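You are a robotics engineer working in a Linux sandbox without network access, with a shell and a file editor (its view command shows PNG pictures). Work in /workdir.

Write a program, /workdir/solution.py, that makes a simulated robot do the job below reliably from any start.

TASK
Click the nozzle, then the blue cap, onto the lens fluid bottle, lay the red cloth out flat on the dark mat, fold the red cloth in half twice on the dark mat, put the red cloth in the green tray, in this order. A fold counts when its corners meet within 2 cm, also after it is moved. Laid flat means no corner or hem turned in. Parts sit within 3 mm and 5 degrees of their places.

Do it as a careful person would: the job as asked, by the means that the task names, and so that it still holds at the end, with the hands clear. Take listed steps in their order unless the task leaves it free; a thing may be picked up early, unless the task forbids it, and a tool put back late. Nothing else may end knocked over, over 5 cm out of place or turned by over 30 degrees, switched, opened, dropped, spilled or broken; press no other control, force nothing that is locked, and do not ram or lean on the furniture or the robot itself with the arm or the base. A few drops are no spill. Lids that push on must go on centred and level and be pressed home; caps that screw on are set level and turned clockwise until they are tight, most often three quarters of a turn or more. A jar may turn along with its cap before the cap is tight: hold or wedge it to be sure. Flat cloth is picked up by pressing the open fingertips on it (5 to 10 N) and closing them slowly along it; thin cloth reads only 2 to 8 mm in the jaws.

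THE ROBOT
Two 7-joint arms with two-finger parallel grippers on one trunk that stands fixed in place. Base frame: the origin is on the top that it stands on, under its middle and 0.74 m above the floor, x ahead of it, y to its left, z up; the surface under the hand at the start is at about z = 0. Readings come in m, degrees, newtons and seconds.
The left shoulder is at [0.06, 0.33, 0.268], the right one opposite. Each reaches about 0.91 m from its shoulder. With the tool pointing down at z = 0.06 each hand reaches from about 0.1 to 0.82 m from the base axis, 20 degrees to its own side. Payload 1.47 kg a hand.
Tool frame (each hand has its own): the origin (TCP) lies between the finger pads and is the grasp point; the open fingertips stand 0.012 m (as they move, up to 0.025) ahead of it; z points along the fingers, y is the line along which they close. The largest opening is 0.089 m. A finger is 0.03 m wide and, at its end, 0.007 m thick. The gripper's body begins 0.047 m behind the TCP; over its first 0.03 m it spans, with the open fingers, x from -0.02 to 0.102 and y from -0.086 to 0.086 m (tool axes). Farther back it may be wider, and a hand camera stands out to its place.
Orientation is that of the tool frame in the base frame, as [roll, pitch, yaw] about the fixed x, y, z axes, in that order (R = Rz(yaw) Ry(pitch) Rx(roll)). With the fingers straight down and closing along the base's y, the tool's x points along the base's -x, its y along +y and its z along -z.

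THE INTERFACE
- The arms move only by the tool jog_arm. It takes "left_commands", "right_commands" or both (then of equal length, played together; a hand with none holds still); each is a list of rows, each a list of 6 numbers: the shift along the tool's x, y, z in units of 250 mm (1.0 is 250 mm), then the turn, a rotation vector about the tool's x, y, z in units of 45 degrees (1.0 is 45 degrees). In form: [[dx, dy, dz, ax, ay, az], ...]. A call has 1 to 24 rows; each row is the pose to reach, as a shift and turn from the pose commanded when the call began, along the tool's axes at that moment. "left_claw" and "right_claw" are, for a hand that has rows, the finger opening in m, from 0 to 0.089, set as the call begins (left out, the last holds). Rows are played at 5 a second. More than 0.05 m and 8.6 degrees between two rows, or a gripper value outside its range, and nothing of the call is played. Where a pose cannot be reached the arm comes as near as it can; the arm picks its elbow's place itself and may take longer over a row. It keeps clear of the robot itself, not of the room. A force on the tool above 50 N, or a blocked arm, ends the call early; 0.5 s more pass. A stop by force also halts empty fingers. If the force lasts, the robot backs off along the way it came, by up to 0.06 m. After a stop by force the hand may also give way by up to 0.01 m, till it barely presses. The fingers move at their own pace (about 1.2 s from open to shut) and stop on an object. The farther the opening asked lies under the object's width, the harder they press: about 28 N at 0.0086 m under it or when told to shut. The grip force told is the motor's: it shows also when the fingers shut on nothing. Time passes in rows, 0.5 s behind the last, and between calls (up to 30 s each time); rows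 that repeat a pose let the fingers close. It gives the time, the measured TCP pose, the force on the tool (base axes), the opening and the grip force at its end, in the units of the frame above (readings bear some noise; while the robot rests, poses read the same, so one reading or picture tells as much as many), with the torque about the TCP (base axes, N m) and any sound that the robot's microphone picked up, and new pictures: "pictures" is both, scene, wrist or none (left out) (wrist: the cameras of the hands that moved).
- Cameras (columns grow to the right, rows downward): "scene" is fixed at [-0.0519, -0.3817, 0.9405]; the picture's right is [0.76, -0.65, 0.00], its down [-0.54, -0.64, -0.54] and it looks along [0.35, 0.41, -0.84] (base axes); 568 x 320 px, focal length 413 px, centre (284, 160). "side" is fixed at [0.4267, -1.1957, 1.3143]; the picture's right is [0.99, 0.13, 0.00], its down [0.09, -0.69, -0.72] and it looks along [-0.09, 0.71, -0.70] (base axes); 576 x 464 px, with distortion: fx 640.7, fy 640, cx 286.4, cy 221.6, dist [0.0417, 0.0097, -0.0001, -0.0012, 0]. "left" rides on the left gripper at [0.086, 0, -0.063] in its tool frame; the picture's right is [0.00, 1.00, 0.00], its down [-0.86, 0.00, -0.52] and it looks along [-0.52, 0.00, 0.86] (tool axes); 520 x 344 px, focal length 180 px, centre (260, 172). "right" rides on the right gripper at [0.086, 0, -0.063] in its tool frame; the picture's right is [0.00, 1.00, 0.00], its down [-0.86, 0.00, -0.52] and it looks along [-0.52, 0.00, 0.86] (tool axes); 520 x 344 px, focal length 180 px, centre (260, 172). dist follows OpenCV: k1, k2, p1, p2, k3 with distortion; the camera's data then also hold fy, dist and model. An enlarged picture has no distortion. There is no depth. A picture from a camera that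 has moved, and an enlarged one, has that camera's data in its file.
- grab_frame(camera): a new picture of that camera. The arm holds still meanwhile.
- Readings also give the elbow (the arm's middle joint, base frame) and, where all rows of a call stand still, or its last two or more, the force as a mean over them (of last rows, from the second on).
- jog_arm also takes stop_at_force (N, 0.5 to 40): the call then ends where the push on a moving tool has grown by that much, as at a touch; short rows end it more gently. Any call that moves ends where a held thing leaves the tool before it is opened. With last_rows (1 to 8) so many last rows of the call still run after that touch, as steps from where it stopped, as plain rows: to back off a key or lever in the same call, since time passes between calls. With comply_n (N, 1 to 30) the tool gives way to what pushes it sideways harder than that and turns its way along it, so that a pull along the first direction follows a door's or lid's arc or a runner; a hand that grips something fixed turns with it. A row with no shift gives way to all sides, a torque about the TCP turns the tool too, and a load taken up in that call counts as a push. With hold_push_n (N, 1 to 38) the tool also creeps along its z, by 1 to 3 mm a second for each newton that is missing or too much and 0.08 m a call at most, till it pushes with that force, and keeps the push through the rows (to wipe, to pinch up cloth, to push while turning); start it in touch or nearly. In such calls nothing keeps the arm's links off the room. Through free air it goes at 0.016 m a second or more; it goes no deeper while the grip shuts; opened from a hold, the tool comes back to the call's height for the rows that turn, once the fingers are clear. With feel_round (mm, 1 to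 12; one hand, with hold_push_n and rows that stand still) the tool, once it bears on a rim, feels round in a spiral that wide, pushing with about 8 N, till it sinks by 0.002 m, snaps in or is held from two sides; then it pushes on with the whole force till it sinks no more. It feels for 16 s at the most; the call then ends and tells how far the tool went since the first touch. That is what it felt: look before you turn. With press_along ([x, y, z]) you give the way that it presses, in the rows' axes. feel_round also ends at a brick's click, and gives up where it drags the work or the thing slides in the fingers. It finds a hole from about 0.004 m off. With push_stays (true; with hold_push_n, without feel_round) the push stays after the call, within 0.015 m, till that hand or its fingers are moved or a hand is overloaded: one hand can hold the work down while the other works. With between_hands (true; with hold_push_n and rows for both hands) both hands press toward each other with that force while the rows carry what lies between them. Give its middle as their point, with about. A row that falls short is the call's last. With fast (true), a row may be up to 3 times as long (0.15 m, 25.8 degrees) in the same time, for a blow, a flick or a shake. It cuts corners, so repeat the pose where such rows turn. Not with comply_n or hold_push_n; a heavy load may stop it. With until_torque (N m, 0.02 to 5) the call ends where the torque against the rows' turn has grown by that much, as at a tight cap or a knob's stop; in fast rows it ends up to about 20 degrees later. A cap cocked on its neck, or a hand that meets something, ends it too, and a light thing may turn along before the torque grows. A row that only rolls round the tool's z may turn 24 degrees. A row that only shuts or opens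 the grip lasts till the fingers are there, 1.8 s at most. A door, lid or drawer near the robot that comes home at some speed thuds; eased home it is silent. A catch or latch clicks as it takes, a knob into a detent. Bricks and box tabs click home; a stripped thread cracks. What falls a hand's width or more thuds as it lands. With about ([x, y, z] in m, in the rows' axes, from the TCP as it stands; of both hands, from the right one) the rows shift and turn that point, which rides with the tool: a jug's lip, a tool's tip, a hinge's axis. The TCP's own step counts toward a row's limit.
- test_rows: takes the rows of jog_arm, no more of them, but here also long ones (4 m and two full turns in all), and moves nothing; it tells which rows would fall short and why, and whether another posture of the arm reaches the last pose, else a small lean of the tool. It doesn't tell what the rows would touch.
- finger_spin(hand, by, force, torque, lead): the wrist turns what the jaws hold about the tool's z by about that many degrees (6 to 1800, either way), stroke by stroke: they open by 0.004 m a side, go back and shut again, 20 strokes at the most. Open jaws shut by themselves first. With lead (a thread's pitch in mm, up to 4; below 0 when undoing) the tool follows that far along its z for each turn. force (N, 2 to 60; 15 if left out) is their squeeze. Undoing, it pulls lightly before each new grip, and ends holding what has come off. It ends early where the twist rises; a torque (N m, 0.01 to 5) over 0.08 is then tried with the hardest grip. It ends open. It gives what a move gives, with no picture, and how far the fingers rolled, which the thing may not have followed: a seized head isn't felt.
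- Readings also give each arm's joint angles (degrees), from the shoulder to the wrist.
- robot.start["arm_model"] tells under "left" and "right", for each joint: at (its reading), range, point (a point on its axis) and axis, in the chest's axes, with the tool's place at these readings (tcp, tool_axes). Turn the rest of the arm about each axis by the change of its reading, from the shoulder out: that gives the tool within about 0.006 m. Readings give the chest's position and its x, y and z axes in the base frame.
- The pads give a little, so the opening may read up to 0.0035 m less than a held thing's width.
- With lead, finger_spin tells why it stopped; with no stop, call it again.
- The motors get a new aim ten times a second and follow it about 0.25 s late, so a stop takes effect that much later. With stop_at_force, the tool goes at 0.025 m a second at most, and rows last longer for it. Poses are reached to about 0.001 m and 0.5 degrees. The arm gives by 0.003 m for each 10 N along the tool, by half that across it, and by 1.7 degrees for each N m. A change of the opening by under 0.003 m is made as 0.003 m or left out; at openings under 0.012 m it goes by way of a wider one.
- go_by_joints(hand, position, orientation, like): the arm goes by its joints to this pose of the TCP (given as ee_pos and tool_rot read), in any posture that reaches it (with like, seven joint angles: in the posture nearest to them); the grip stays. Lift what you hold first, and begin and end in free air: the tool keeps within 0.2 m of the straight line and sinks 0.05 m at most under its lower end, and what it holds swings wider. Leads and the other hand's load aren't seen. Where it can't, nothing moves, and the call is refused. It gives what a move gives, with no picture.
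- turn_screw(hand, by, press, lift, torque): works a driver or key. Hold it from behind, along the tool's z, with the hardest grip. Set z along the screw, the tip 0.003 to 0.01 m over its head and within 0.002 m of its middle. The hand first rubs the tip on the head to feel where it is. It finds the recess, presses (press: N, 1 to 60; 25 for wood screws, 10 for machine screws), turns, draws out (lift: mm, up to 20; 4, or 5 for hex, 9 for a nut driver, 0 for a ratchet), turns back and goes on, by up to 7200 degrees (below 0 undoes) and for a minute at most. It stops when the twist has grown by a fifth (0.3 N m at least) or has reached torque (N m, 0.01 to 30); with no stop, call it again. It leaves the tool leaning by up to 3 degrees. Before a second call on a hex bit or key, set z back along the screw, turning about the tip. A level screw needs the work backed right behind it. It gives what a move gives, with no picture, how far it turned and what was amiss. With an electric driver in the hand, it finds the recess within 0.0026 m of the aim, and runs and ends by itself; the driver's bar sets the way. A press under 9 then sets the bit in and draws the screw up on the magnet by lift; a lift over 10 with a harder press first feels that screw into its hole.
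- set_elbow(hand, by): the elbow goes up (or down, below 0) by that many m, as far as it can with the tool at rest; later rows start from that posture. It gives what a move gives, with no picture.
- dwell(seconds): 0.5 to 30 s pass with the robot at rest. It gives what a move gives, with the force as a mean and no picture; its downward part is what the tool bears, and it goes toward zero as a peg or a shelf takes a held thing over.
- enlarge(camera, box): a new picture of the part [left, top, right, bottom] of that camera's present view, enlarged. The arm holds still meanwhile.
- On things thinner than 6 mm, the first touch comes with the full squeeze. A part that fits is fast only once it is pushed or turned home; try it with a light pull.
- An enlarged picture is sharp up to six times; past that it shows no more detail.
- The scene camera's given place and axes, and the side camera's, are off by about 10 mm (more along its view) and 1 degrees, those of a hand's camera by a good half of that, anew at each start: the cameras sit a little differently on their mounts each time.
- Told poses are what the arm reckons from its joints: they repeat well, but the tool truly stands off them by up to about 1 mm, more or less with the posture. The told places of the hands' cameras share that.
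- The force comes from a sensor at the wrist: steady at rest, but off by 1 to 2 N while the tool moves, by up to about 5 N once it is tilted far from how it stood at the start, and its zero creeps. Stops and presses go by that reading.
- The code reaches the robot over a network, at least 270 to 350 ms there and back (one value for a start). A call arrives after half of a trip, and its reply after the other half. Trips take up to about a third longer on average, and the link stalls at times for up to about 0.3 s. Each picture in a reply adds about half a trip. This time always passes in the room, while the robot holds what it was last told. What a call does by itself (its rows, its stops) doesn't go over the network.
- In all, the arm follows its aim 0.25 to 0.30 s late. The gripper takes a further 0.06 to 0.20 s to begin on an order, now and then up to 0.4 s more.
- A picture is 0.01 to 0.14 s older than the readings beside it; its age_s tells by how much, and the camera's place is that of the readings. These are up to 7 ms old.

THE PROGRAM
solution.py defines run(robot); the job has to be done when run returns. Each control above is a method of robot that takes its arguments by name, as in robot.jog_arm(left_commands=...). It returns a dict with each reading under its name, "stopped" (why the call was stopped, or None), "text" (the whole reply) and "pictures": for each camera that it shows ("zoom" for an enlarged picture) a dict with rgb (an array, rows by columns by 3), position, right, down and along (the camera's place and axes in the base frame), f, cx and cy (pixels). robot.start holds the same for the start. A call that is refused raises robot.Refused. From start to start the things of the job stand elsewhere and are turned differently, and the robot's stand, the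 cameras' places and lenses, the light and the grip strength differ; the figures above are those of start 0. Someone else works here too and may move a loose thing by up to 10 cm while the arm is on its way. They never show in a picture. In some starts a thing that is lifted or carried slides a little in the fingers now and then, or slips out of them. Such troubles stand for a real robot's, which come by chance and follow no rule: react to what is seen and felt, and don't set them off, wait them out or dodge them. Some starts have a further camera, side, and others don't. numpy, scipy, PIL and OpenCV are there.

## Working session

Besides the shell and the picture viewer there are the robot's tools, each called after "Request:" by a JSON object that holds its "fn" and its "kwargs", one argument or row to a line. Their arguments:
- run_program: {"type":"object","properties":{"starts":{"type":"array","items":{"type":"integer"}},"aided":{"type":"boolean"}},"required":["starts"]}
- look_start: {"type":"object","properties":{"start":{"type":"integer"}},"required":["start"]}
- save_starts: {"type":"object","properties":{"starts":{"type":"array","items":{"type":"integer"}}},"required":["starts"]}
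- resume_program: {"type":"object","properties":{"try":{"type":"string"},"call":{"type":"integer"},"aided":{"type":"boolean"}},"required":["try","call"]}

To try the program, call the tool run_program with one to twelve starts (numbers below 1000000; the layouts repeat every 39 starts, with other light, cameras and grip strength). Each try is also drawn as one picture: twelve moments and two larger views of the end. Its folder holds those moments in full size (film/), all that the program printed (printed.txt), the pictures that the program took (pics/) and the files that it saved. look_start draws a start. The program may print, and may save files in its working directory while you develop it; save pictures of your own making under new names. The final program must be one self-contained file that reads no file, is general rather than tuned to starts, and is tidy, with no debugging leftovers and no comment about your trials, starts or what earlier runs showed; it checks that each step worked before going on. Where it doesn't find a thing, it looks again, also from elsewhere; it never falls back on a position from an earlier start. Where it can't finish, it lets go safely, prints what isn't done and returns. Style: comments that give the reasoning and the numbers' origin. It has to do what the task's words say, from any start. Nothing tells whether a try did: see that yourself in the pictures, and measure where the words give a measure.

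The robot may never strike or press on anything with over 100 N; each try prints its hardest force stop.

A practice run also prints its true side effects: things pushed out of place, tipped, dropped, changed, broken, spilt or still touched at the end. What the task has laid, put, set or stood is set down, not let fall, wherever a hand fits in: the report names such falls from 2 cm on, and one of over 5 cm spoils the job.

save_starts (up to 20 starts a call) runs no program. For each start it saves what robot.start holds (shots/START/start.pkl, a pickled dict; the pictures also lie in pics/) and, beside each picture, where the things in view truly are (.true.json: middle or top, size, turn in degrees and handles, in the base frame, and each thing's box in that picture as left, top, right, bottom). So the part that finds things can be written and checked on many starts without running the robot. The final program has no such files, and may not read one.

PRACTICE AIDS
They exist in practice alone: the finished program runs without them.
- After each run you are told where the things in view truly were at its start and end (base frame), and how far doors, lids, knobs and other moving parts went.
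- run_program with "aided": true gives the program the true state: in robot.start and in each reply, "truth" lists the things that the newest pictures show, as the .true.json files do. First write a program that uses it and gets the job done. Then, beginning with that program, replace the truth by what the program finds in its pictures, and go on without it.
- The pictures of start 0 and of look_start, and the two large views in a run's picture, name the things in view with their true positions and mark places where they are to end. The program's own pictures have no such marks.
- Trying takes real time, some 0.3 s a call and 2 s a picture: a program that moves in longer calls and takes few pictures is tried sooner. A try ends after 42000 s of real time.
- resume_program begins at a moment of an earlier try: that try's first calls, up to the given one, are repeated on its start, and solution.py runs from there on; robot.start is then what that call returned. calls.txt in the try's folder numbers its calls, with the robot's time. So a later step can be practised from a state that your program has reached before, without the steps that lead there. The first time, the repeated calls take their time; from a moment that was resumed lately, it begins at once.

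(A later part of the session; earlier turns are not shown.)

```bash
cd /workdir && cat dev/motion.py dev/vision.py
```

```text
import collections
import itertools

import cv2
import numpy as np
from scipy import ndimage, optimize
from scipy.spatial.transform import Rotation

HANDS = ("left", "right")
OTHER = {"left": "right", "right": "left"}
SHOULDER = {"left": np.array([0.06, 0.33, 0.268]), "right": np.array([0.06, -0.33, 0.268])}
ROW_TIME = 0.2      # rows are played at 5 a second
MAX_ROWS = 24       # rows in one call
OPEN = 0.089        # largest opening of the jaws


class Failed(Exception):
    """A step did not work; the message says which."""


def unit(v):
    v = np.asarray(v, float)
    return v / max(np.linalg.norm(v), 1e-12)


def dist(a, b):
    return float(np.linalg.norm(np.subtract(a, b)))


def azimuth(v):
    return float(np.degrees(np.arctan2(v[1], v[0])))


def heading(degrees):
    return np.array([np.cos(np.radians(degrees)), np.sin(np.radians(degrees))])


def left_of(v):
    return np.array([-v[1], v[0]])


def wrap(degrees, period=360.0):
    return (degrees + period / 2) % period - period / 2


class Pose:
    """A pose of the tool: the TCP, the azimuth of the camera's side (yaw), and a lean.

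    The yaw is not wrapped, so it also says which way round the wrist has to turn. The lean is a
    level vector, in degrees, toward which the fingers point away from straight down.
    """

    def __init__(self, xy, z, yaw, lean=(0.0, 0.0)):
        self.p = np.array([xy[0], xy[1], z], float)
        self.yaw = float(yaw)
        self.lean = np.array(lean, float)

    @property
    def xy(self):
        return self.p[:2]

    @property
    def z(self):
        return self.p[2]

    @property
    def R(self):
        tip = Rotation.from_rotvec([self.lean[1], -self.lean[0], 0.0], degrees=True)
        return (tip * Rotation.from_euler("xyz", [180, 0, self.yaw], degrees=True)).as_matrix()

    @staticmethod
    def from_matrix(p, R, yaw_near):
        lean = unit(R[:2, 2]) * np.degrees(np.arccos(np.clip(-R[2, 2], -1, 1)))
        upright = Rotation.from_rotvec([-lean[1], lean[0], 0.0], degrees=True).as_matrix() @ R
        return Pose(p, p[2], yaw_near + wrap(azimuth(upright[:, 0]) - yaw_near), lean)

    def but(self, xy=None, z=None, yaw=None, lean=None):
        return Pose(self.xy if xy is None else xy, self.z if z is None else z,
                    self.yaw if yaw is None else yaw, self.lean if lean is None else lean)

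    def toward(self, other, t):
        p = self.p + (other.p - self.p) * t
        return Pose(p, p[2], self.yaw + (other.yaw - self.yaw) * t,
                    self.lean + (other.lean - self.lean) * t)


def arm_azimuth(hand, xy):
    return azimuth(np.asarray(xy)[:2] - SHOULDER[hand][:2])


def arm_radius(hand, xy):
    return dist(np.asarray(xy)[:2], SHOULDER[hand][:2])


def wrist_yaw(hand, xy, yaw, period=360.0):
    """The equal of this yaw that leaves the last joint nearest the middle of its range."""
    middle = arm_azimuth(hand, xy)
    return middle + wrap(yaw - middle, period)


def stretch(hand, pose):
    """Distance from shoulder to wrist centre (arm model: 0.247 m up the tool, 0.076 m inward)."""
    along = pose.R[:, 2]
    flange = pose.p - 0.247 * along - SHOULDER[hand]
    return float(np.linalg.norm(flange - 0.076 * unit(flange - along * (flange @ along))))


def within_reach(hand, pose):
    """The pose, leant outward or inward as far as the arm needs.

    By the arm model the wrist can be 0.135 to 0.649 m from the shoulder; these limits leave some bend.
    """
    outward = heading(arm_azimuth(hand, pose.xy)) * (1 if stretch(hand, pose) > 0.4 else -1)
    for lean in range(0, 70, 2):
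        leant = pose.but(lean=pose.lean + outward * lean)
        if 0.155 < stretch(hand, leant) < 0.62:
            break
    return leant


class Arms:
    """The robot's two arms, moved in base coordinates."""

    def __init__(self, robot):
        self.robot = robot
        self.reading = robot.start
        self.aim = {hand: self.measured(hand) for hand in HANDS}
        self.pushed = set()
        self.snaps = 0

    def note(self, reply):
        if "left_ee_pos" in reply:
            self.reading = reply
            self.snaps += reply["text"].count("snap")
        return reply

    def measured(self, hand):
        p = np.array(self.reading[hand + "_ee_pos"], float)
        R = Rotation.from_euler("xyz", self.reading[hand + "_tool_rot"], degrees=True).as_matrix()
        # The last joint tells which turn the wrist is on; the two arms are mirror images.
        joint = self.reading[hand + "_joint angles"][6]
        return Pose.from_matrix(p, R, arm_azimuth(hand, p) + (joint if hand == "left" else -joint))

    def opening(self, hand):
        return self.reading[hand + "_grip_width"]

    def force(self, hand):
        return np.array(self.reading[hand + "_contact_force"], float)

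    def rows(self, hand, poses):
        p, R = self.aim[hand].p, self.aim[hand].R
        return [[*map(float, R.T @ (pose.p - p) / 0.25),
                 *map(float, Rotation.from_matrix(R.T @ pose.R).as_rotvec(degrees=True) / 45)]
                for pose in poses]

    def play(self, paths, claw=None, **options):
        """Play equally long lists of poses, one a row. True if they were all reached."""
        for first in range(0, len(next(iter(paths.values()))), MAX_ROWS):
            call = dict(options)
            for hand, path in paths.items():
                call[hand + "_commands"] = self.rows(hand, path[first:first + MAX_ROWS])
                if claw is not None and first == 0:
                    call[hand + "_claw"] = float(claw[hand] if isinstance(claw, dict) else claw)
            reply = self.note(self.robot.jog_arm(**call))
            cut = bool(reply["stopped"]) or "out of reach" in reply["text"]
            for hand, path in paths.items():
                # A held push leaves the commanded pose deeper than the tool, by an untold amount;
                # the two agree again once the tool has been moved into free air.
                last = path[first:first + MAX_ROWS][-1]
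                if "hold_push_n" in options:
                    self.pushed.add(hand)
                    last = self.measured(hand)
                elif hand in self.pushed and last.z > self.aim[hand].z + 0.01:
                    self.pushed.remove(hand)
                    last = self.measured(hand)
                self.aim[hand] = self.measured(hand) if cut else last
            if cut:
                return False
        return True

    def move(self, goals, speed=0.22, turn=40.0, rest=0, **options):
        """Go through poses (a pose or a list for each hand) in straight lines, the hands in step."""
        goals = {hand: goal if isinstance(goal, list) else [goal] for hand, goal in goals.items()}
        paths = {hand: [self.aim[hand]] for hand in goals}
        for leg in zip(*goals.values()):
            starts = [path[-1] for path in paths.values()]
            seconds = max(max(dist(a.p, b.p) / speed, (abs(a.yaw - b.yaw) + dist(a.lean, b.lean)) / turn)
                          for a, b in zip(starts, leg))
            count = max(1, int(np.ceil(seconds / ROW_TIME)))
            for path, a, b in zip(paths.values(), starts, leg):
                path += [a.toward(b, step / count) for step in range(1, count + 1)]
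        done = self.play({hand: path[1:] + path[-1:] * rest for hand, path in paths.items()}, **options)
        if not done and "left the tool" in self.reading["text"] and all(len(goal) == 1 for goal in goals.values()):
            # The robot also says so when fingers merely come off a thing; the grips are checked afterwards.
            return self.move(goals, speed, turn, rest, **options)
        return done

    def swing(self, hand, pose):
        """Go through free air by the joints, to the posture with the elbow straight up.

        Left to themselves over many moves, the elbows wander outward until they meet a wall.
        """
        side = 1 if hand == "right" else -1
        bearing, radius = arm_azimuth(hand, pose.xy), arm_radius(hand, pose.xy)
        # Shoulder, elbow and wrist pitch need only be rough; these hold for a hand held high.
        like = [side * bearing, 170 * (radius - 0.47), 0, 195 - 190 * radius, 0, 75, side * (bearing - pose.yaw)]
        turn = Rotation.from_matrix(pose.R).as_euler("xyz", degrees=True)
        reply = self.note(self.robot.go_by_joints(hand=hand, position=pose.p.tolist(), orientation=turn.tolist(),
                                                  like=[float(angle) for angle in like]))
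        self.aim[hand] = self.measured(hand)
        self.pushed.discard(hand)
        return not reply["stopped"]

    def stay(self, hands, rows=1, **options):
        return self.play({hand: [self.aim[hand]] * rows for hand in hands}, **options)

CAMERA_IN_TOOL = np.array([0.086, 0.0, -0.063])


class Picture:
    """A picture and its camera; the mount's error (turn, then shift, in camera axes) is taken out."""

    def __init__(self, data, mount=np.zeros(6)):
        self.data = data
        self.rgb, self.blurred = data["rgb"], {}
        told = np.stack([data["right"], data["down"], data["along"]], axis=1).astype(float)
        told = Rotation.from_matrix(told).as_matrix()
        self.axes = told @ Rotation.from_rotvec(mount[:3]).as_matrix()
        self.position = np.asarray(data["position"], float) + told @ mount[3:]
        self.f = float(data["f"])
        # The told centre counts from the picture's edge, array indices from the first pixel's middle.
        self.centre = np.array([data["cx"], data["cy"]], float) - 0.5

    def project(self, points):
        local = (np.asarray(points, float) - self.position) @ self.axes
        return self.centre + self.f * local[..., :2] / np.maximum(local[..., 2:], 1e-4)

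    def ray(self, pixels):
        flat = (np.asarray(pixels, float) - self.centre) / self.f
        return np.concatenate([flat, np.ones_like(flat[..., :1])], axis=-1) @ self.axes.T

    def on_plane(self, pixels, z):
        """Where the rays of these pixels meet the level plane at height z (x and y)."""
        ray = self.ray(pixels)
        return self.position[:2] + ray[..., :2] * (z - self.position[2]) / ray[..., 2:]

    def shows(self, pixels, margin=1):
        height, width = self.rgb.shape[:2]
        return ((pixels[..., 0] >= margin) & (pixels[..., 0] <= width - 1 - margin)
                & (pixels[..., 1] >= margin) & (pixels[..., 1] <= height - 1 - margin))

    def clear_of_fingers(self, pixels):
        """False for the wedge low in a hand camera's view that the open fingers can cover."""
        flat = (pixels - self.centre) / self.f
        u, v = np.abs(flat[..., 0]), flat[..., 1]
        return (v < 0.19) | ((u < 0.33) & (v < 0.6))

    def sample(self, pixels):
        """Colours (floats) at these pixels; black outside the picture."""
        shape = pixels.shape[:-1]
        flat = pixels.reshape(-1, 2)
        planes = [ndimage.map_coordinates(self.rgb[..., k], [flat[:, 1], flat[:, 0]], order=1, output=float)
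                  for k in range(3)]
        return np.stack(planes, axis=-1).reshape(*shape, 3)

    def contrast(self, pixels, across, blur):
        """How much the colours to both sides of a grid of pixels differ, as a ratio (so shade matters little)."""
        blur = round(max(blur, 1.0) * 2) / 2
        if blur not in self.blurred:
            self.blurred[blur] = cv2.GaussianBlur(np.log(self.rgb.astype(np.float32) + 12), (0, 0), blur)
        a, b = (cv2.remap(self.blurred[blur], (pixels + side * across).astype(np.float32), None, cv2.INTER_LINEAR,
                          borderMode=cv2.BORDER_REPLICATE) for side in (-1, 1))
        return np.linalg.norm(a - b, axis=-1)


def at_height(xy, z):
    xy = np.asarray(xy, float)
    return np.concatenate([xy, np.full_like(xy[..., :1], z)], axis=-1)


class Plan:
    """A picture redrawn as seen from straight above, for things at height z; columns run along x."""

    def __init__(self, picture, low, high, step, z=0.0):
        self.low, self.step = np.asarray(low, float), step
        x, y = np.meshgrid(np.arange(low[0], high[0], step), np.arange(low[1], high[1], step))
        pixels = picture.project(at_height(np.stack([x, y], axis=-1), z))
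        self.seen = picture.shows(pixels) & picture.clear_of_fingers(pixels)
        self.rgb = cv2.remap(picture.rgb.astype(np.float32), pixels.astype(np.float32), None, cv2.INTER_LINEAR)

    def place(self, cells):
        return self.low + np.asarray(cells, float) * self.step

    def cell(self, xy):
        return (np.asarray(xy, float) - self.low) / self.step

    def sample(self, grid):
        """Colours at a two-dimensional grid of places."""
        return cv2.remap(self.rgb, self.cell(grid).astype(np.float32), None, cv2.INTER_LINEAR)


def camera_over(hand, xy, height, yaw, lean=15.0):
    """The pose that puts the hand's camera over xy.

    The camera looks 31 degrees toward the fingers; with a lean of 15 degrees it sees about 29
    degrees to either side of straight down before the picture ends or the fingers begin.
    """
    pose = Pose(xy, height, wrist_yaw(hand, xy, yaw), heading(yaw) * lean)
    p = pose.p - pose.R @ CAMERA_IN_TOOL
    return pose.but(xy=p, z=p[2])


class Rectangle:
    """A rectangle on the table: its middle, the azimuth of its first axis and its two sizes."""

    def __init__(self, middle, yaw, size):
        self.middle, self.yaw, self.size = np.array(middle, float), float(yaw), np.array(size, float)
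        self.axes = np.array([heading(yaw), heading(yaw + 90)])

    @staticmethod
    def around(points):
        middle, size, yaw = cv2.minAreaRect((np.asarray(points) * 1000).astype(np.float32))
        quarter_turns = round(yaw / 90)
        return Rectangle(np.array(middle) / 1000, yaw - 90 * quarter_turns,
                         np.roll(size, quarter_turns) / 1000)

    def corners(self):
        """Counterclockwise."""
        return self.middle + np.array([[1, 1], [-1, 1], [-1, -1], [1, -1]]) * self.size / 2 @ self.axes

    def outside(self, xy):
        """How far a point lies outside (below 0: inside)."""
        over = np.abs((np.asarray(xy) - self.middle) @ self.axes.T) - self.size / 2
        return np.linalg.norm(np.maximum(over, 0), axis=-1) + np.minimum(over.max(axis=-1), 0)


def warmth(rgb):
    """Red against blue, free of brightness: about 0.1 on the wooden table, below 0 on the mat."""
    return (rgb[..., 0] - rgb[..., 2]) / (rgb.sum(axis=-1) + 10)


def greenness(rgb):
    return (rgb[..., 1] - np.maximum(rgb[..., 0], rgb[..., 2])) / (rgb.sum(axis=-1) + 10)


def redness(rgb):
    return (rgb[..., 0] - np.maximum(rgb[..., 1], rgb[..., 2])) / (rgb.sum(axis=-1) + 10)


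def disc(radius):
    return cv2.getStructuringElement(cv2.MORPH_ELLIPSE, (2 * radius + 1, 2 * radius + 1))


def blobs(mask):
    """The connected parts of a mask, the largest first."""
    count, labels, stats, _ = cv2.connectedComponentsWithStats(mask.astype(np.uint8), connectivity=4)
    for label in 1 + np.argsort(-stats[1:, cv2.CC_STAT_AREA]):
        yield labels == label


def outline(mask):
    contours, _ = cv2.findContours(mask.astype(np.uint8), cv2.RETR_EXTERNAL, cv2.CHAIN_APPROX_NONE)
    return max(contours, key=len)[:, 0].astype(float)


def find_mat(pictures):
    """The mat, roughly: the largest patch in front of the robot that is both dark and cool."""
    plans = [Plan(picture, (0.05, -0.35), (0.75, 0.65), 0.004) for picture in pictures]
    votes = np.zeros(plans[0].seen.shape)
    for plan in plans:
        rgb = cv2.GaussianBlur(plan.rgb, (0, 0), 1)
        plain = plan.seen & (greenness(rgb) < 0.05) & (redness(rgb) < 0.15)
        level = np.clip(128 + 500 * warmth(rgb), 0, 255).astype(np.uint8)
        cool = level <= cv2.threshold(level[plain], 0, 255, cv2.THRESH_OTSU)[0]
        dark = rgb.mean(axis=-1) < 1.8 * np.median(rgb.mean(axis=-1)[plain & cool])
        votes += np.where(plain & cool & dark, 1, -1) * plan.seen
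    patch = next(blobs(cv2.morphologyEx((votes > 0).astype(np.uint8), cv2.MORPH_OPEN, disc(5))), None)
    if patch is None or patch.sum() * 0.004 ** 2 < 0.08:
        return None
    return Rectangle.around(plans[0].place(outline(patch)))


def mat_edge_pixels(picture, mat, reach):
    """Pixels on the mat's four edges, searched up to `reach` to either side of where they should be."""
    corners, pixels, sides = mat.corners(), [], []
    offsets = np.arange(-reach - 0.008, reach + 0.008, 0.0005)
    for side in range(4):
        a, b = corners[side], corners[(side + 1) % 4]
        outward = -left_of(unit(b - a))
        for share in np.linspace(0.04, 0.96, 36):
            line = picture.project(at_height(a + (b - a) * share + offsets[:, None] * outward, 0.0))
            if not np.all(picture.shows(line, 3) & picture.clear_of_fingers(line)):
                continue
            rgb = picture.sample(line)
            inner, outer = rgb[:8].mean(axis=0), rgb[-8:].mean(axis=0)
            if not 0.08 < warmth(outer) - warmth(inner) < 0.3 or outer.sum() < 1.15 * inner.sum():
                continue
            # The edge is where the colour has gone half the way from the mat's to the table's.
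            part = (rgb - inner) @ (outer - inner) / np.sum((outer - inner) ** 2)
            k = int(np.argmax(part > 0.5))
            if np.abs(rgb - inner - part[:, None] * (outer - inner)).max() > 0.2 * np.linalg.norm(outer - inner) \
                    or part[k:].min() < 0.45 or k == 0:
                continue
            pixels.append(line[k - 1] + (line[k] - line[k - 1]) * (0.5 - part[k - 1]) / (part[k] - part[k - 1]))
            sides.append(side)
    return np.reshape(pixels, (-1, 2)), np.array(sides, int)


def calibrate(views, mat):
    """Fit both hand cameras' mount errors, and the mat, to the mat's edges in (hand, picture) views.

    Seen with the wrist turned different ways, the edges only agree when the mounts are right.
    Returns the mounts, the mat and the typical error in pixels.
    """
    def unpack(x):
        return {"left": x[:6], "right": x[6:12]}, Rectangle(x[12:14], np.degrees(x[14]), x[15:17])

    def residuals(x, edges):
        mounts, rectangle = unpack(x)
        # The mounts are told to be good to some 0.6 degrees and 6 mm.
        parts = [x[:12] / np.tile([0.01, 0.01, 0.01, 0.006, 0.006, 0.006], 2)]
        for (hand, data), (pixels, sides) in zip(views, edges):
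            ends = Picture(data, mounts[hand]).project(at_height(rectangle.corners(), 0.0))
            along = np.roll(ends, -1, axis=0) - ends
            across = along[:, ::-1] * [1, -1] / np.linalg.norm(along, axis=1, keepdims=True)
            parts.append(np.sum((pixels - ends[sides]) * across[sides], axis=1) / 0.4)
        return np.concatenate(parts)

    x = np.concatenate([np.zeros(12), mat.middle, [np.radians(mat.yaw)], mat.size])
    for reach in (0.025, 0.008, 0.003):
        mounts, mat = unpack(x)
        edges = [mat_edge_pixels(Picture(data, mounts[hand]), mat, reach) for hand, data in views]
        fit = optimize.least_squares(residuals, x, args=(edges,), loss="soft_l1", x_scale=0.01)
        x = fit.x
    mounts, mat = unpack(x)
    return mounts, mat, float(np.median(np.abs(fit.fun[12:])) * 0.4) if len(fit.fun) > 150 else np.inf
```

```bash
cd /workdir && cat dev/space.py dev/things.py dev/bench.py
```

```text
def body(hand, pose):
    """Balls (x, y, z, radius) that cover the arm at this pose, with its elbow up.

    The hand's sizes are those told for the gripper and its camera; upper arm (0.298 m) and forearm
    (0.351 m) come from the arm model.
    """
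    R, shoulder = pose.R, SHOULDER[hand]
    own = np.array([[0, 0, 0.005, 0.025], [0, 0.055, -0.055, 0.032], [0, -0.055, -0.055, 0.032],
                    [0.075, 0.025, -0.075, 0.035], [0.075, -0.025, -0.075, 0.035],
                    [0, 0, -0.09, 0.05], [0, 0, -0.14, 0.05], [0, 0, -0.19, 0.05], [0, 0, -0.25, 0.055]])
    flange = pose.p - 0.247 * R[:, 2] - shoulder
    wrist = flange - 0.076 * unit(flange - R[:, 2] * (flange @ R[:, 2]))
    span = np.linalg.norm(wrist)
    along = (0.298 ** 2 - 0.351 ** 2 + span ** 2) / (2 * span)
    up = unit(np.array([0, 0, span ** 2]) - wrist * wrist[2])
    elbow = wrist / span * along + up * np.sqrt(max(0.298 ** 2 - along ** 2, 0))
    links = np.vstack([np.linspace(wrist, elbow, 7), np.linspace(elbow, 0 * elbow, 6)[1:]]) + shoulder
    return np.vstack([np.c_[pose.p + own[:, :3] @ R.T, own[:, 3]], np.c_[links, np.full(len(links), 0.06)]])


def gap(balls, others):
    between = np.linalg.norm(balls[:, None, :3] - others[None, :, :3], axis=2)
    return float((between - balls[:, None, 3] - others[None, :, 3]).min())


def post(xy, height, radius):
    return np.array([[xy[0], xy[1], z, radius] for z in np.arange(0, height + 0.001, radius)])


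class Room:
    """What is known of the table: the mat, the tray and the places of the small things."""

    def __init__(self):
        self.mat = self.tray = None
        self.things = {}

    def before_wall(self, balls):
        """A wall stands 10 cm behind the mat, and further right a window sill juts out to 6 cm."""
        free = np.where(balls[:, 1] - balls[:, 3] < self.mat.middle[1] - 0.1, 0.055, 0.085)
        return float((self.mat.middle[0] + self.mat.size[0] / 2 + free - balls[:, 0] - balls[:, 3]).min())

    def off_wall(self, hand, pose):
        """The pose, leant back about the fingertips as far as the arm's reach and the wall ask for."""
        for lean in range(0, 36, 3):
            leant = within_reach(hand, pose.but(lean=pose.lean + (lean, 0)))
            leant = leant.but(xy=pose.xy - FINGERTIP * (leant.R - pose.R)[:2, 2])
            if self.before_wall(body(hand, leant)) > 0.003:
                break
        return leant

    def arm_room(self, hand, pose):
        """How far, in m, an arm at this pose is from the ends of its joints, the wall and the robot's posts."""
        own = body(hand, pose)
        return min(0.645 - stretch(hand, pose), stretch(hand, pose) - 0.138,
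                   (168 - abs(pose.yaw - arm_azimuth(hand, pose.xy))) / 1000, self.before_wall(own),
                   gap(own[:9], np.vstack([post((0, 0), 0.3, 0.035), post(SHOULDER[hand], 0.27, 0.065)])))

    def margin(self, poses):
        """The least room, in m, that hands at work on the cloth have at these poses; below 0 they can't be there."""
        balls = {hand: body(hand, pose) for hand, pose in poses.items()}
        room = [gap(*balls.values())] if len(balls) == 2 else []
        for hand, pose in poses.items():
            room += [self.arm_room(hand, pose), arm_radius(hand, pose.xy) - 0.15,
                     gap(balls[hand], post(self.things["bottle"], 0.08, 0.026)) - 0.01]
            if pose.z < 0.055:
                room.append(abs(self.tray.outside(pose.xy)) - 0.025)
        return min(room)

UP = np.array([0.0, 0.0, 1.0])
Sight = collections.namedtuple("Sight", "score share foot axis")


def tilted(tilt, toward):
    return np.array([*heading(toward) * np.sin(np.radians(tilt)), np.cos(np.radians(tilt))])


class Part:
    """A small round part: (height, radius) pairs up its side, and the tilts in which it can lie after a fall."""

    def __init__(self, name, profile, lies=()):
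        self.name, self.profile, self.lies = name, np.array(profile), lies
        self.radius, self.height = self.profile[:, 1].max(), self.profile[-1, 0]
        self.rim = self.profile[self.profile[:, 1] == self.radius][-1, 0]

    def carrying(self, other, seat):
        """This part with another on it, whose foot is at the height `seat`."""
        return Part(self.name, [*self.profile[self.profile[:, 0] < seat], *other.profile + (seat, 0)])

    def resting(self, xy, axis=UP):
        """The foot's place when the part rests on the table with this axis, the middle of its widest piece over xy."""
        lowest = np.min(self.profile @ (axis[2], -np.hypot(*axis[:2])))
        return np.array([*(xy - self.rim / 2 * axis[:2]), 0.0 if axis[2] == 1 else -lowest])

    def ring(self, foot, axis, height, radius):
        a = unit(np.cross(axis, (0.3, 0.9, 0.2)))
        return foot + height * axis + radius * heading(np.arange(0, 360, 8)).T @ [a, np.cross(axis, a)]

    def silhouette(self, picture, foot, axis=UP):
        """Pixels on the part's outline, with its foot and axis so, and the outward direction at each."""
        rings = np.array([picture.project(self.ring(foot, axis, *step)) for step in self.profile])
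        low = rings.min(axis=(0, 1))
        scale = 300 / np.ptp(rings, axis=(0, 1)).max()
        canvas = np.zeros((310, 310), np.uint8)
        for pair in zip(rings, rings[1:]):
            cv2.fillConvexPoly(canvas, cv2.convexHull(np.rint((np.vstack(pair) - low) * scale + 4).astype(np.int32)), 1)
        line = ndimage.gaussian_filter1d(outline(canvas), 2, axis=0, mode="wrap")
        along = (np.roll(line, -2, axis=0) - np.roll(line, 2, axis=0))[::8]
        return (line[::8] - 4) / scale + low, along[:, ::-1] * (-1, 1) / np.linalg.norm(along, axis=1, keepdims=True)

    def match(self, picture, foot, reach, axis=UP):
        """Shift the part level, by up to `reach`, till its outline lies on edges of the picture.

        The sight's share is how much of the outline has an edge within 0.7 mm of it.
        """
        foot = np.array(foot, float)
        for span in (reach, 0.002, 0.0006):
            pixels, normals = self.silhouette(picture, foot, axis)
            waist = foot + self.rim / 2 * axis
            per_metre = picture.f / dist(foot, picture.position)
            step = span * per_metre / 14
            shifts = np.mgrid[-14:15, -14:15].reshape(2, -1).T * step
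            contrast = picture.contrast(pixels + shifts[:, None], normals * max(step, 0.0004 * per_metre), 0.6 * step)
            # A faint edge all round counts for more than a strong one, as of a shadow, in part.
            scores = np.sqrt(np.minimum(contrast, CAPC)).mean(axis=1)
            pixels = pixels + shifts[scores.argmax()]
            foot[:2] += picture.on_plane(picture.project(waist) + shifts[scores.argmax()], waist[2]) - waist[:2]
        near = pixels + np.linspace(-0.0007, 0.0007, 5)[:, None, None] * per_metre * normals
        return Sight(scores.max(), np.mean(picture.contrast(near, normals * 0.0004 * per_metre, 1).max(axis=0) > 0.12), foot, axis)

    def find(self, picture, xy, reach):
        """The best sight of the part near xy: standing, or else lying in any direction."""
        def lying(tilt, toward):
            return self.match(picture, self.resting(xy, tilted(tilt, toward)), reach, tilted(tilt, toward))

        sights = [self.match(picture, self.resting(xy), reach)]
        for tilt in self.lies if sights[0].share < 0.93 else ():
            rough = max(range(0, 360, 12), key=lambda toward: lying(tilt, toward).score)
            sights += [lying(tilt, rough + more) for more in range(-8, 9, 4)]
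        # Of so many ways to lie, one may fit a little better by chance.
        return max(sights, key=lambda sight: sight.score + 0.03 * (sight is sights[0]))

    def is_open(self, picture, waist, axis):
        """Whether the edge of a bore shows in the end that this axis points to."""
        shares = []
        for radius in np.arange(0.006, 0.0096, 0.0005):
            inner, outer = (picture.project(self.ring(waist, axis, self.height / 2, radius + more)) for more in (-0.0005, 0.0005))
            shares.append(np.mean(picture.contrast((inner + outer)[None] / 2, (outer - inner) / 2, 1) > 0.12))
        LOG("OPEN", np.array(shares))  #DEV
        return max(shares) > 0.5


BOTTLE = Part("bottle", [(0.002, 0.024), (0.057, 0.024), (0.065, 0.017), (0.0655, 0.008), (0.074, 0.008)])
# A fallen nozzle lies on its skirt, or tips on till its spout meets the table.
NOZZLE = Part("nozzle", [(0.0007, 0.0135), (0.0118, 0.0135), (0.0126, 0.0128), (0.0127, 0.0073), (0.0195, 0.0073),
                         (0.020, 0.0033), (0.027, 0.0033), (0.028, 0.002)], lies=(90, 124))
CAP = Part("blue cap", [(0, 0.0118), (0.0193, 0.0118), (0.02, 0.011)], lies=(90,))
TRAY_SIZE, TRAY_HEIGHT = 0.222, 0.022
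# The feet of the robot's arms and of its camera mast: place, radius and height.
FEET = [(SHOULDER[hand][:2], radius, height) for hand in HANDS for radius, height in ((0.066, 0.03), (0.052, 0.27))] \
    + [(np.zeros(2), 0.058, 0.05)]


def blueness(rgb):
    return (rgb[..., 2] - rgb[..., :2].max(axis=-1)) / (rgb.sum(axis=-1) + 10)


def spot_part(picture, part, mat):
    """Rough places of patches on the work table with the part's colour and size, the likeliest first."""
    plan = Plan(picture, (-0.08, mat.middle[1] - 0.61), mat.middle + (0.27, 0.3), 0.002, part.rim)
    rgb, free = cv2.GaussianBlur(plan.rgb, (0, 0), 0.6), plan.seen.copy()
    sight = plan.place(np.moveaxis(np.indices(free.shape)[::-1], 0, -1)) - picture.position[:2]
    for xy, radius, height in FEET:
        for z in np.linspace(0, height, 12):
            passing = picture.position[:2] + sight * (picture.position[2] - z) / (picture.position[2] - part.rim)
            free &= np.linalg.norm(passing - xy, axis=-1) > radius
    if not free.any():
        return []
    mask = blueness(rgb) > 0.13
    if part is not CAP:
        # White is paler than what lies around it, and less warm than the table.
        pale = rgb.min(axis=-1)
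        ground = cv2.morphologyEx(np.where(plan.seen, pale, 255), cv2.MORPH_OPEN, np.ones((37, 37), np.uint8))
        warm = np.percentile(np.where(redness(rgb) < 0.13, warmth(rgb), 0)[free], 85)
        mask = (pale > 1.15 * ground + 5) & (pale > 0.6 * np.percentile(pale[free], 90)) & ~mask \
            & (warmth(rgb) < warm - 0.045) & (greenness(rgb) < 0.035)
    mask = ndimage.binary_fill_holes(cv2.morphologyEx((mask & free).astype(np.uint8), cv2.MORPH_CLOSE, disc(1)))
    spots = []
    for blob in itertools.islice(blobs(mask), 25):
        depth = cv2.distanceTransform(blob.astype(np.uint8), cv2.DIST_L2, 5) * plan.step
        thick, wide = depth.max() / part.radius, np.sqrt(blob.sum() / np.pi) * plan.step / part.radius
        if 0.55 < thick < 1.35 and 0.75 < wide < 1.55 and not (cv2.dilate(blob.astype(np.uint8), disc(2)) & ~plan.seen).any():
            spots.append((abs(np.log(thick)) + abs(np.log(wide / 1.05)),
                          plan.place(np.argwhere(depth > 0.85 * depth.max()).mean(axis=0)[::-1])))
    return [xy for _, xy in sorted(spots, key=lambda spot: spot[0])]


def spot_tray(picture, mat):
    """The rectangle around the largest green patch beside the mat, or None."""
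    plan = Plan(picture, (0.1, mat.middle[1] - 0.72), (0.8, mat.middle[1] + 0.1), 0.002, TRAY_HEIGHT)
    green = (greenness(cv2.GaussianBlur(plan.rgb, (0, 0), 0.7)) > 0.03) & plan.seen
    patch = next(blobs(cv2.morphologyEx(green.astype(np.uint8), cv2.MORPH_OPEN, disc(1))), None)
    if patch is None or patch.sum() * plan.step ** 2 < 0.006:
        return None
    return Rectangle.around(plan.place(outline(patch)))

FINGERTIP = 0.025   # nearly shut, the fingertips stand this far ahead of the TCP
CLEAR = 0.20        # at this height the fingers pass over everything on the table
# Views of the table before the robot (hand, place and height of the camera, yaw), each wrist turned three ways.
SURVEY = (("right", (0.36, 0.0), 0.36, -80), ("right", (0.26, -0.03), 0.40, 10), ("right", (0.28, 0.03), 0.42, 100),
          ("left", (0.38, 0.18), 0.45, 0), ("left", (0.36, 0.12), 0.36, -100), ("left", (0.38, 0.25), 0.40, 90))


def by_fingertips(hand, xy, yaw, lean=(0.0, 0.0)):
    """The pose whose shut fingertips touch the table at xy."""
    pose = within_reach(hand, Pose(xy, FINGERTIP, wrist_yaw(hand, xy, yaw), lean))
    return pose.but(xy=pose.xy - FINGERTIP * pose.R[:2, 2])


def astride(hand, xy, yaw, lean=(0.0, 0.0)):
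    """The pose whose open fingertips touch the table to both sides of xy.

    For reach it may only lean along the gap between them, or one finger would stay in the air. It
    then stands on the fingers' rear corners, 15 mm from their middle, so it goes forward for that.
    """
    yaw = wrist_yaw(hand, xy, yaw)
    for more in sorted(range(-39, 40, 3), key=abs):
        pose = Pose(xy + heading(yaw) * np.clip(more / 600, -0.01, 0.01), FINGERTIP, yaw, lean + heading(yaw) * more)
        pose = pose.but(xy=pose.xy - FINGERTIP * pose.R[:2, 2])
        if 0.148 < stretch(hand, pose) < 0.635:
            return pose
    return Pose(xy, FINGERTIP, yaw, lean)


class Bench(Arms):
    """The arms with their cameras, and what they have found out about the table."""

    def __init__(self, robot):
        super().__init__(robot)
        self.room = Room()
        self.mounts = {hand: np.zeros(6) for hand in HANDS}
        # Where a hand waits: high, on its own side, out of the other hand's way and view.
        self.parking = {"left": Pose((0.26, 0.48), 0.28, 10), "right": Pose((0.33, -0.27), 0.30, 0)}

    def go(self, hand, pose):
        """Take an empty hand to a pose high over the table, with its fingers open."""
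        if self.aim[hand].z < CLEAR - 0.01 or self.opening(hand) < OPEN - 0.005:
            self.move({hand: self.aim[hand].but(z=max(CLEAR, self.aim[hand].z))}, claw=OPEN)
        try:
            self.swing(hand, pose)
        except self.robot.Refused:
            self.move({hand: within_reach(hand, pose)}, rest=1)

    def park(self, hand):
        if dist(self.aim[hand].p, self.parking[hand].p) > 0.01:
            self.go(hand, self.parking[hand])

    def picture(self, hand):
        """A new picture. The camera's told place strays from the told tool by a millimetre, so it is worked out anew."""
        data = self.note(self.robot.grab_frame(camera=hand))["pictures"][hand]
        pose = self.measured(hand)
        return Picture({**data, "position": pose.p + pose.R @ CAMERA_IN_TOOL}, self.mounts[hand])

    def close_up(self, hand, picture, points, border=8):
        """An enlarged picture of the part of the present view that holds these points."""
        pixels = picture.project(points)
        low = np.maximum(pixels.min(axis=0) - border, 0)
        high = np.minimum(pixels.max(axis=0) + border, picture.rgb.shape[1::-1])
        box = [int(edge) for edge in (*low, *high)]
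        data = self.robot.enlarge(camera=hand, box=box)["pictures"]["zoom"]
        return Picture({**data, "position": picture.data["position"]}, self.mounts[hand])

    def look(self, hand, xy, height, yaw):
        self.park(OTHER[hand])
        self.go(hand, camera_over(hand, xy, height, yaw))
        return self.picture(hand)

    def survey(self):
        """Find the mat and the tray, and calibrate both hand cameras on the mat's edges."""
        self.park("left")
        views = []
        for aside in (0.0, -0.06, 0.06):
            for hand, (x, y), height, yaw in SURVEY:
                views.append((hand, self.look(hand, (x, y + aside), height, yaw).data))
            mat = find_mat([Picture(data) for _, data in views])
            if mat is not None:
                mounts, mat, error = calibrate(views, mat)
                LOG("CALIB", error, mat.middle, mat.size, mounts)  #DEV
                if error < 0.6:
                    self.mounts, self.room.mat = mounts, mat
                    self.parking["left"] = Pose((0.26, max(0.48, mat.middle[1] + 0.36)), 0.28, 10)
                    return self.find_tray()
        raise Failed("the dark mat is nowhere in sight")

    def find_tray(self):
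        """Look for the tray beside the mat, and measure it from straight above."""
        mat = self.room.mat
        around = mat.middle + (0.1, -0.35) if self.room.tray is None else self.room.tray.middle
        for turn in (0, 0, -30, 30, 0):
            tray = spot_tray(self.look("right", around, 0.42, turn), mat)
            if tray is None:
                around = around + (-0.06, turn / 200)
            elif dist(tray.middle, around) < 0.07 and np.abs(tray.size - TRAY_SIZE).max() < 0.012:
                self.room.tray = Rectangle(tray.middle, tray.yaw, (TRAY_SIZE, TRAY_SIZE))
                LOG("TRAY", tray.middle, tray.yaw, tray.size, tr(self, "green tray"))  #DEV
                return
            else:
                around = np.minimum(tray.middle, mat.middle + 0.2)
        # With the cloth over its rim the tray can't be measured, and its last place stands.
        if self.room.tray is None:
            raise Failed("the green tray is nowhere in sight")

    def touch(self, hand, pose, thickness=0.012):
        """Lower the hand at this place until the fingertips meet what lies there, no thicker than told."""
        # The force reading wavers while the tool moves, so a stop in mid-air is no touch.
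        for _ in range(3):
            self.move({hand: pose.but(z=FINGERTIP - 0.02)}, speed=0.025, stop_at_force=3)
            if self.aim[hand].z < FINGERTIP + thickness:
                return True
        return False

    def shift(self, hands, by=(0.0, 0.0), up=0.0, **options):
        return self.move({hand: self.aim[hand].but(xy=self.aim[hand].xy + by, z=self.aim[hand].z + up)
                          for hand in hands}, **options)

    def rise(self, hands, z=CLEAR, **options):
        return self.move({hand: within_reach(hand, self.aim[hand].but(z=z)) for hand in hands}, **options)
```

```bash
cd /workdir && cat dev/assemble.py
```

```text
def leaning(point, yaw, lean, in_tool=(0, 0, 0.021)):
    """The pose, its fingers leant toward the camera's side, that brings a point of the tool to `point`.

    The usual point lies between the pads, 4 mm behind the fingertips.
    """
    pose = Pose(point, point[2], yaw, heading(yaw) * lean)
    p = pose.p - pose.R @ in_tool
    return pose.but(xy=p, z=p[2])


class Assembler:
    """Clicks the nozzle and the cap onto the bottle, with the right hand."""

    HAND = "right"
    LEANS = (0, -10, 10, -16, 16, -22, -28)     # close to its shoulder the arm can't point straight down
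    FLATTEST = 68                               # leant further, the wrist would meet the table
    JAWS = 0.045                                # leaves 9 mm to each side of a part
    # Heights of a part's foot on the bottle: where it first bears, and where it sits once it has clicked.
    BEARS, SEAT = {NOZZLE: 0.073, CAP: 0.080}, {NOZZLE: 0.066, CAP: 0.078}

    def __init__(self, bench):
        self.bench, self.room = bench, bench.room
        self.bottle, self.loose = BOTTLE, [NOZZLE, CAP]
        self.axes = {part.name: UP for part in (BOTTLE, NOZZLE, CAP)}
        self.heap = np.zeros((0, 4))

    def zoom(self, picture, part, foot, spare):
        """An enlarged picture of the place of a part."""
        reach = part.radius + spare
        box = np.asarray(foot) + list(itertools.product((-reach, reach), (-reach, reach), (0, part.height)))
        return self.bench.close_up(self.HAND, picture, box, 0)

    def recognise(self, part, picture, xy):
        """Look closely for a part near xy; if it is there, note its place and its axis."""
        if not picture.shows(picture.project((*xy, 0)), 10):
            return False
        close = self.zoom(picture, part, (*xy, 0), 0.018)
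        sight = part.find(close, xy, 0.012)
        saw(self, part, "find", close, sight)  #DEV
        if sight.share < 0.68:
            return False
        axis, waist = sight.axis, sight.foot + part.rim / 2 * sight.axis
        if part is CAP:
            # Its outline is the same either way round; only an end that faces the camera tells.
            facing = axis @ unit(close.position - waist)
            if abs(facing) > 0.35:
                axis = axis * np.sign(facing) * (-1 if part.is_open(close, waist, axis * np.sign(facing)) else 1)
            elif axis @ self.axes[part.name] < 0:
                axis = -axis
        self.room.things[part.name], self.axes[part.name] = waist[:2], axis
        return True

    def locate(self, part):
        """Find a part from high over the table, from one viewpoint after another."""
        last = [self.room.things[part.name]] if part.name in self.room.things else []
        views = [xy + (0.04, 0.02) for xy in last] + [(0.27, -0.1), (0.19, -0.17), (0.2, 0.06), (0.42, -0.2),
                                                      (0.3, -0.33), (0.42, 0.1), (0.35, 0.25), (0.27, -0.1)]
        for count, xy in enumerate(views):
            picture = self.bench.look(self.HAND, xy, 0.36, arm_azimuth(self.HAND, xy) - 15 * (count % 3))
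            for spot in ([] if count else last) + spot_part(picture, part, self.room.mat)[:3]:
                if self.recognise(part, picture, spot):
                    return self.note_cloth(picture, spot)
        raise Failed(f"the {part.name} is nowhere in sight")

    def note_cloth(self, picture, around):
        """Cover the crumpled cloth near a place with balls; it lies up to 55 mm high."""
        shape, balls = find_cloth(picture, around, 0.2, 0.003, 0.015), []
        if shape is not None:
            for xy in shape.plan.place(np.argwhere(shape.mask[::3, ::3])[:, ::-1] * 3):
                radius = np.clip(shape.depth(xy), 0.002, 0.028)
                balls.append([*xy, radius, radius])
        self.heap = np.reshape(balls, (-1, 4))

    def clearance(self, pose, spared):
        """The least room that the arm has at this pose and over it, with all but one part in its way."""
        tray = self.room.tray.corners()
        rim = np.linspace(tray, np.roll(tray, 1, axis=0), 12).reshape(-1, 2)
        things = [np.c_[rim, np.full((len(rim), 2), TRAY_HEIGHT / 2)], self.heap]
        for part in [self.bottle, *self.loose]:
            if part is not spared:
                things.append(post(self.room.things[part.name], part.height, part.radius))
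        pads = np.array(list(itertools.product((-0.008, 0.008), np.array([-1, 1]) * (self.JAWS / 2 + 0.005), (0.016, 0.0, -0.02))))
        fingers = np.c_[pose.p + pads @ pose.R.T, 0.008 + 0.2 * (0.016 - pads[:, 2])]
        return min(self.room.arm_room(self.HAND, pose), self.room.arm_room(self.HAND, pose.but(z=0.16)),
                   gap(np.vstack([fingers, body(self.HAND, pose)[1:]]), np.vstack(things)))

    def stance(self, point, lean, spared, turns=range(-150, 151, 10), **how):
        """(room, pose) for the turn of the wrist that leaves the most room at a point."""
        poses = [leaning(point, arm_azimuth(self.HAND, point) + turn, lean, **how) for turn in turns]
        rooms = [min(self.clearance(pose, spared), 0.02) - abs(turn) / 20000 for pose, turn in zip(poses, turns)]
        return max(rooms), poses[int(np.argmax(rooms))]

    def plan(self, part):
        """Poses for the part's place on the table and on the bottle; their lean is the same, so it stays upright."""
        options = []
        for lean in self.LEANS:
            # The fingertips stay 5 to 8 mm over the part's foot, clear of what it goes onto.
            z = (0.009 if part is NOZZLE else 0.012) + abs(lean) / 8000
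            (a, grip), (b, seat) = (self.stance((*self.room.things[thing.name], foot + z), lean, thing)
                                    for thing, foot in ((part, 0), (self.bottle, self.BEARS[part])))
            options.append((min(a, b, 0.006) - abs(lean) / 10000, grip, seat))
            if options[-1][0] > 0.005:
                break
        room, grip, seat = max(options, key=lambda option: option[0])
        LOG("PLAN %.3f" % room, grip.p, round(grip.yaw), grip.lean, seat.p, round(seat.yaw))  #DEV
        return grip, seat

    def centre_on(self, part, pose, z):
        """Hover over a part until it is seen twice at the same place; returns the pose shifted onto it, or None.

        The camera then stands alike to every part, so what error its mount still has cancels out.
        """
        axis = self.axes[part.name]
        for count in range(4):
            known = self.room.things[part.name]
            self.bench.move({self.HAND: pose.but(z=z)}, speed=0.15, rest=2)
            if not self.recognise(part, self.bench.picture(self.HAND), known) or self.axes[part.name] @ axis < 0.96:
                return None
            shift = self.room.things[part.name] - known
            pose = pose.but(xy=pose.xy + shift)
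            if count and np.linalg.norm(shift) < 0.0015:
                return pose
        return None

    def settle(self, pose):
        """Go to a pose, and take out the millimetre by which the arm may miss it."""
        bench = self.bench
        if bench.move({self.HAND: pose}, speed=0.1, rest=2, stop_at_force=8):
            bench.shift([self.HAND], pose.xy - bench.measured(self.HAND).xy, rest=1)
            return True
        return False

    def holds(self, part):
        return abs(self.bench.opening(self.HAND) - 2 * part.radius + 0.001) < 0.004

    def let_go(self):
        self.bench.stay([self.HAND], claw=self.JAWS)
        self.bench.move({self.HAND: self.bench.aim[self.HAND].but(z=0.17)}, speed=0.12)

    def grasp(self, part, grip):
        """Close the jaws on a part on the table; returns the pose in which that was done, or None."""
        self.bench.go(self.HAND, grip.but(z=CLEAR))
        self.bench.stay([self.HAND], claw=self.JAWS)
        grip = self.centre_on(part, grip, 0.13)
        if grip is not None and self.settle(grip):
            self.bench.stay([self.HAND], claw=0.0)
            if self.holds(part):
                return grip
        return self.let_go()

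    def put_down(self, pose):
        """Carry what is held over to this pose, lower it till it touches, and let go."""
        bench = self.bench
        bench.move({self.HAND: [bench.aim[self.HAND].but(z=0.16), pose.but(z=0.16)]}, speed=0.15)
        if bench.move({self.HAND: pose.but(z=pose.z + 0.012)}, stop_at_force=6):
            bench.move({self.HAND: pose.but(z=pose.z - 0.01)}, speed=0.008, stop_at_force=3)
        self.let_go()

    def stand_up(self, part):
        """Take a fallen part across its axis, tip it toward upright, and set it down on the empty mat.

        The hand can tip it by some 95 degrees, and within 35 of upright it drops onto its foot. So a cap
        that is upside down is first laid on its side, and a part in a tight place is only moved.
        """
        xy, axis = self.room.things[part.name], self.axes[part.name]
        tilt = np.degrees(np.arccos(axis[2]))
        needed, options = 90 if tilt > 170 else tilt, []
        for way in range(0, 360, 30) if tilt > 170 else (0, 180):
            for lean in range(-25, 26, 5):
                # The lower corner of the fingertips comes to 2 mm over the table.
                z = 0.002 + 0.0035 + (0.011 + 0.008 * (lean < 0)) * np.sin(np.radians(abs(lean)))
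                grip = leaning((*xy, max(z, 0.009)), wrist_yaw(self.HAND, xy, azimuth(axis) + way), lean, (-0.004, 0, 0.0215))
                turn = min(needed, self.FLATTEST - lean)
                turn = turn if needed - turn < 35 and (way == 0 or tilt > 170) else 0
                options.append((min(self.clearance(grip, part), 0.002) + (turn - abs(lean) / 2) / 20000, grip, lean + turn, turn))
        room, grip, lean, turn = max(options, key=lambda option: option[0])
        # Leant this far, the hand has to point across the arm's way, or the wrist would sink to the table.
        places = self.room.mat.middle + list(itertools.product((0.06, 0.0), (-0.15, -0.08, 0)))
        spare, down = max((self.stance((*place, 0.012), lean, part, (-110, -90, -70, 70, 90, 110)) for place in places),
                          key=lambda option: option[0])
        LOG("STAND", round(tilt), room, grip.p, round(grip.yaw), lean, turn, spare, down.p, round(down.yaw))  #DEV
        if self.grasp(part, grip) is None:
            return
        over = down.but(z=0.16, lean=(0, 0))
        self.bench.move({self.HAND: [grip.but(z=0.16), within_reach(self.HAND, over)]}, speed=0.15)
        if self.holds(part):
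            self.put_down(down)
            self.room.things[part.name] = (down.p + down.R @ (0, 0, 0.021))[:2]
            self.axes[part.name] = down.R @ grip.R.T @ axis
        check(self, "stood")  #DEV
        self.bench.move({self.HAND: within_reach(self.HAND, self.bench.aim[self.HAND].but(z=CLEAR, lean=(0, 0)))})

    def held_at(self, part, foot_in_tool, depths=(0,)):
        """Where in the tool's frame the camera sees the held part's foot."""
        pose = self.bench.measured(self.HAND)
        expected = pose.p + pose.R @ foot_in_tool
        close = self.zoom(self.bench.picture(self.HAND), part, expected, 0.008)
        ray = unit(expected - close.position)
        sight = max((part.match(close, expected + ray * depth, 0.008) for depth in depths), key=lambda sight: sight.score)
        saw(self, part, "held", close, sight)  #DEV
        return pose.R.T @ (sight.foot - pose.p)

    def bear_on(self, pose, slack):
        """Lower the hand till it meets something; returns how far over the pose's height that is."""
        bench = self.bench
        if self.settle(pose.but(z=pose.z + 0.02)):
            aim = bench.aim[self.HAND]
            bench.move({self.HAND: aim.but(z=pose.z - slack)}, speed=0.012, stop_at_force=3)
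            bench.aim[self.HAND] = aim.but(z=bench.aim[self.HAND].z)
        return bench.aim[self.HAND].z - pose.z

    def push(self, most, travel):
        """Push straight down in small steps, till a snap, a force or a travel is reached; then ease off.

        Under load the arm sags outward by 0.17 mm a newton, which would tip the part and drag the bottle.
        So each step aims inward by what is to come, and by what the last one has shown.
        """
        bench, hand, step = self.bench, self.HAND, 0.0012
        first, aim, snaps = bench.measured(hand), bench.aim[hand], bench.snaps
        unloaded, zero = aim, bench.force(hand)
        for _ in range(24):
            now, force = bench.measured(hand), bench.force(hand) - zero
            if bench.snaps > snaps or force[2] > most or now.z < first.z - travel:
                break
            # Sideways the arm gives by 0.15 mm a newton.
            sag = now.xy - 0.00015 * force[:2] - first.xy
            aim = aim.but(xy=aim.xy - sag - heading(arm_azimuth(hand, aim.xy)) * 0.5 * step, z=aim.z - step)
            if not bench.play({hand: [aim]}):
                break
        bench.play({hand: [unloaded.but(z=bench.measured(hand).z + 0.0003)] * 2})

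    def put_on(self, part, grip, seat):
        """Take the part from the table and push it onto the bottle. True if it was left there."""
        grip = self.grasp(part, grip)
        if grip is None:
            return False
        # The jaws have centred the part between them, so where it is seen sideways is the camera's error.
        # That near, its error in depth shows too.
        seen = self.held_at(part, grip.R.T @ ((*self.room.things[part.name], 0) - grip.p), np.arange(-2, 3) * 0.003)
        high = seat.z + 0.05
        self.bench.move({self.HAND: [grip.but(z=high), seat.but(z=high)]}, speed=0.15)
        drop(self, part)  #DEV
        seat = self.centre_on(self.bottle, seat, high) if self.holds(part) else None
        if seat is not None and dist(self.held_at(part, seen), seen) < 0.0015:
            over = self.bear_on(seat.but(xy=seat.xy - seat.R[:2, 1] * seen[1]), 0.006)
            check(self, "bears %.4f" % over)  #DEV
            if self.holds(part) and -0.005 < over < 0.008:
                # Beyond some 25 N the part slides in the pads.
                self.push(22, over + 0.009)
                check(self, "pushed")  #DEV
                self.let_go()
                return True
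        if self.holds(part):
            self.put_down(grip)
        else:
            self.let_go()
        return False

    def press_home(self, part):
        """Press on the part from above, harder than any click needs. Returns how far over its seat it then is.

        On the nozzle the fingertips stand to both sides of the spout's step; on the cap they are shut.
        """
        bench, hand = self.bench, self.HAND
        top = self.SEAT[part] + part.profile[2, 0]
        for lean in self.LEANS:
            # A leaning hand presses with the lower corner of its fingertips.
            room, pose = self.stance((*self.room.things["bottle"], top), lean, self.bottle,
                                     in_tool=(-0.013 * np.sign(lean), 0, FINGERTIP))
            if room > 0.002:
                break
        bench.move({hand: pose.but(z=0.17)}, speed=0.15, claw=self.JAWS)
        pose = self.centre_on(self.bottle.carrying(part, self.SEAT[part]), pose, 0.17)
        if pose is None:
            return None
        bench.stay([hand], claw=0.0205 if part is NOZZLE else 0.0)
        over = self.bear_on(pose, 0.004)
        check(self, "top %.4f" % over)  #DEV
        if -0.0025 < over < 0.015:
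            self.push(39, over + 0.003)
            over = bench.measured(hand).z - pose.z
        check(self, "pressed %.4f" % over)  #DEV
        bench.move({hand: bench.aim[hand].but(z=0.17)}, speed=0.12)
        return over

    def secure(self, part, grip, seat):
        """Press the part till it has clicked and sits at its height; one that has jammed is taken off again."""
        over = None
        for _ in range(3):
            over = self.press_home(part)
            if over is None:
                self.locate(self.bottle)
            elif over < -0.0025 or (over < 0.0025 and self.bench.snaps > self.snaps):
                break
        if over is not None and over > 0.0025:
            place = self.room.things["bottle"] - seat.R[:2, 2] * 0.021
            self.bench.move({self.HAND: seat.but(xy=place, z=0.17)}, speed=0.15, claw=self.JAWS)
            if self.settle(seat.but(xy=place)):
                self.bench.stay([self.HAND], claw=0.0)
            self.put_down(grip) if self.holds(part) else self.let_go()
        return over is not None and abs(over) < 0.0025

    def fit(self, part):
        """Click one part onto the bottle."""
        for _ in range(12):
            for thing in (self.bottle, *self.loose[::-1]):
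                self.locate(thing)
            if self.axes[part.name][2] < 0.9:
                self.stand_up(part)
                continue
            self.snaps = self.bench.snaps
            poses = self.plan(part)
            if self.put_on(part, *poses) and self.secure(part, *poses):
                self.bottle = self.bottle.carrying(part, self.SEAT[part])
                self.loose.remove(part)
                del self.room.things[part.name]
                return
        raise Failed(f"the {part.name} would not click onto the bottle")
```

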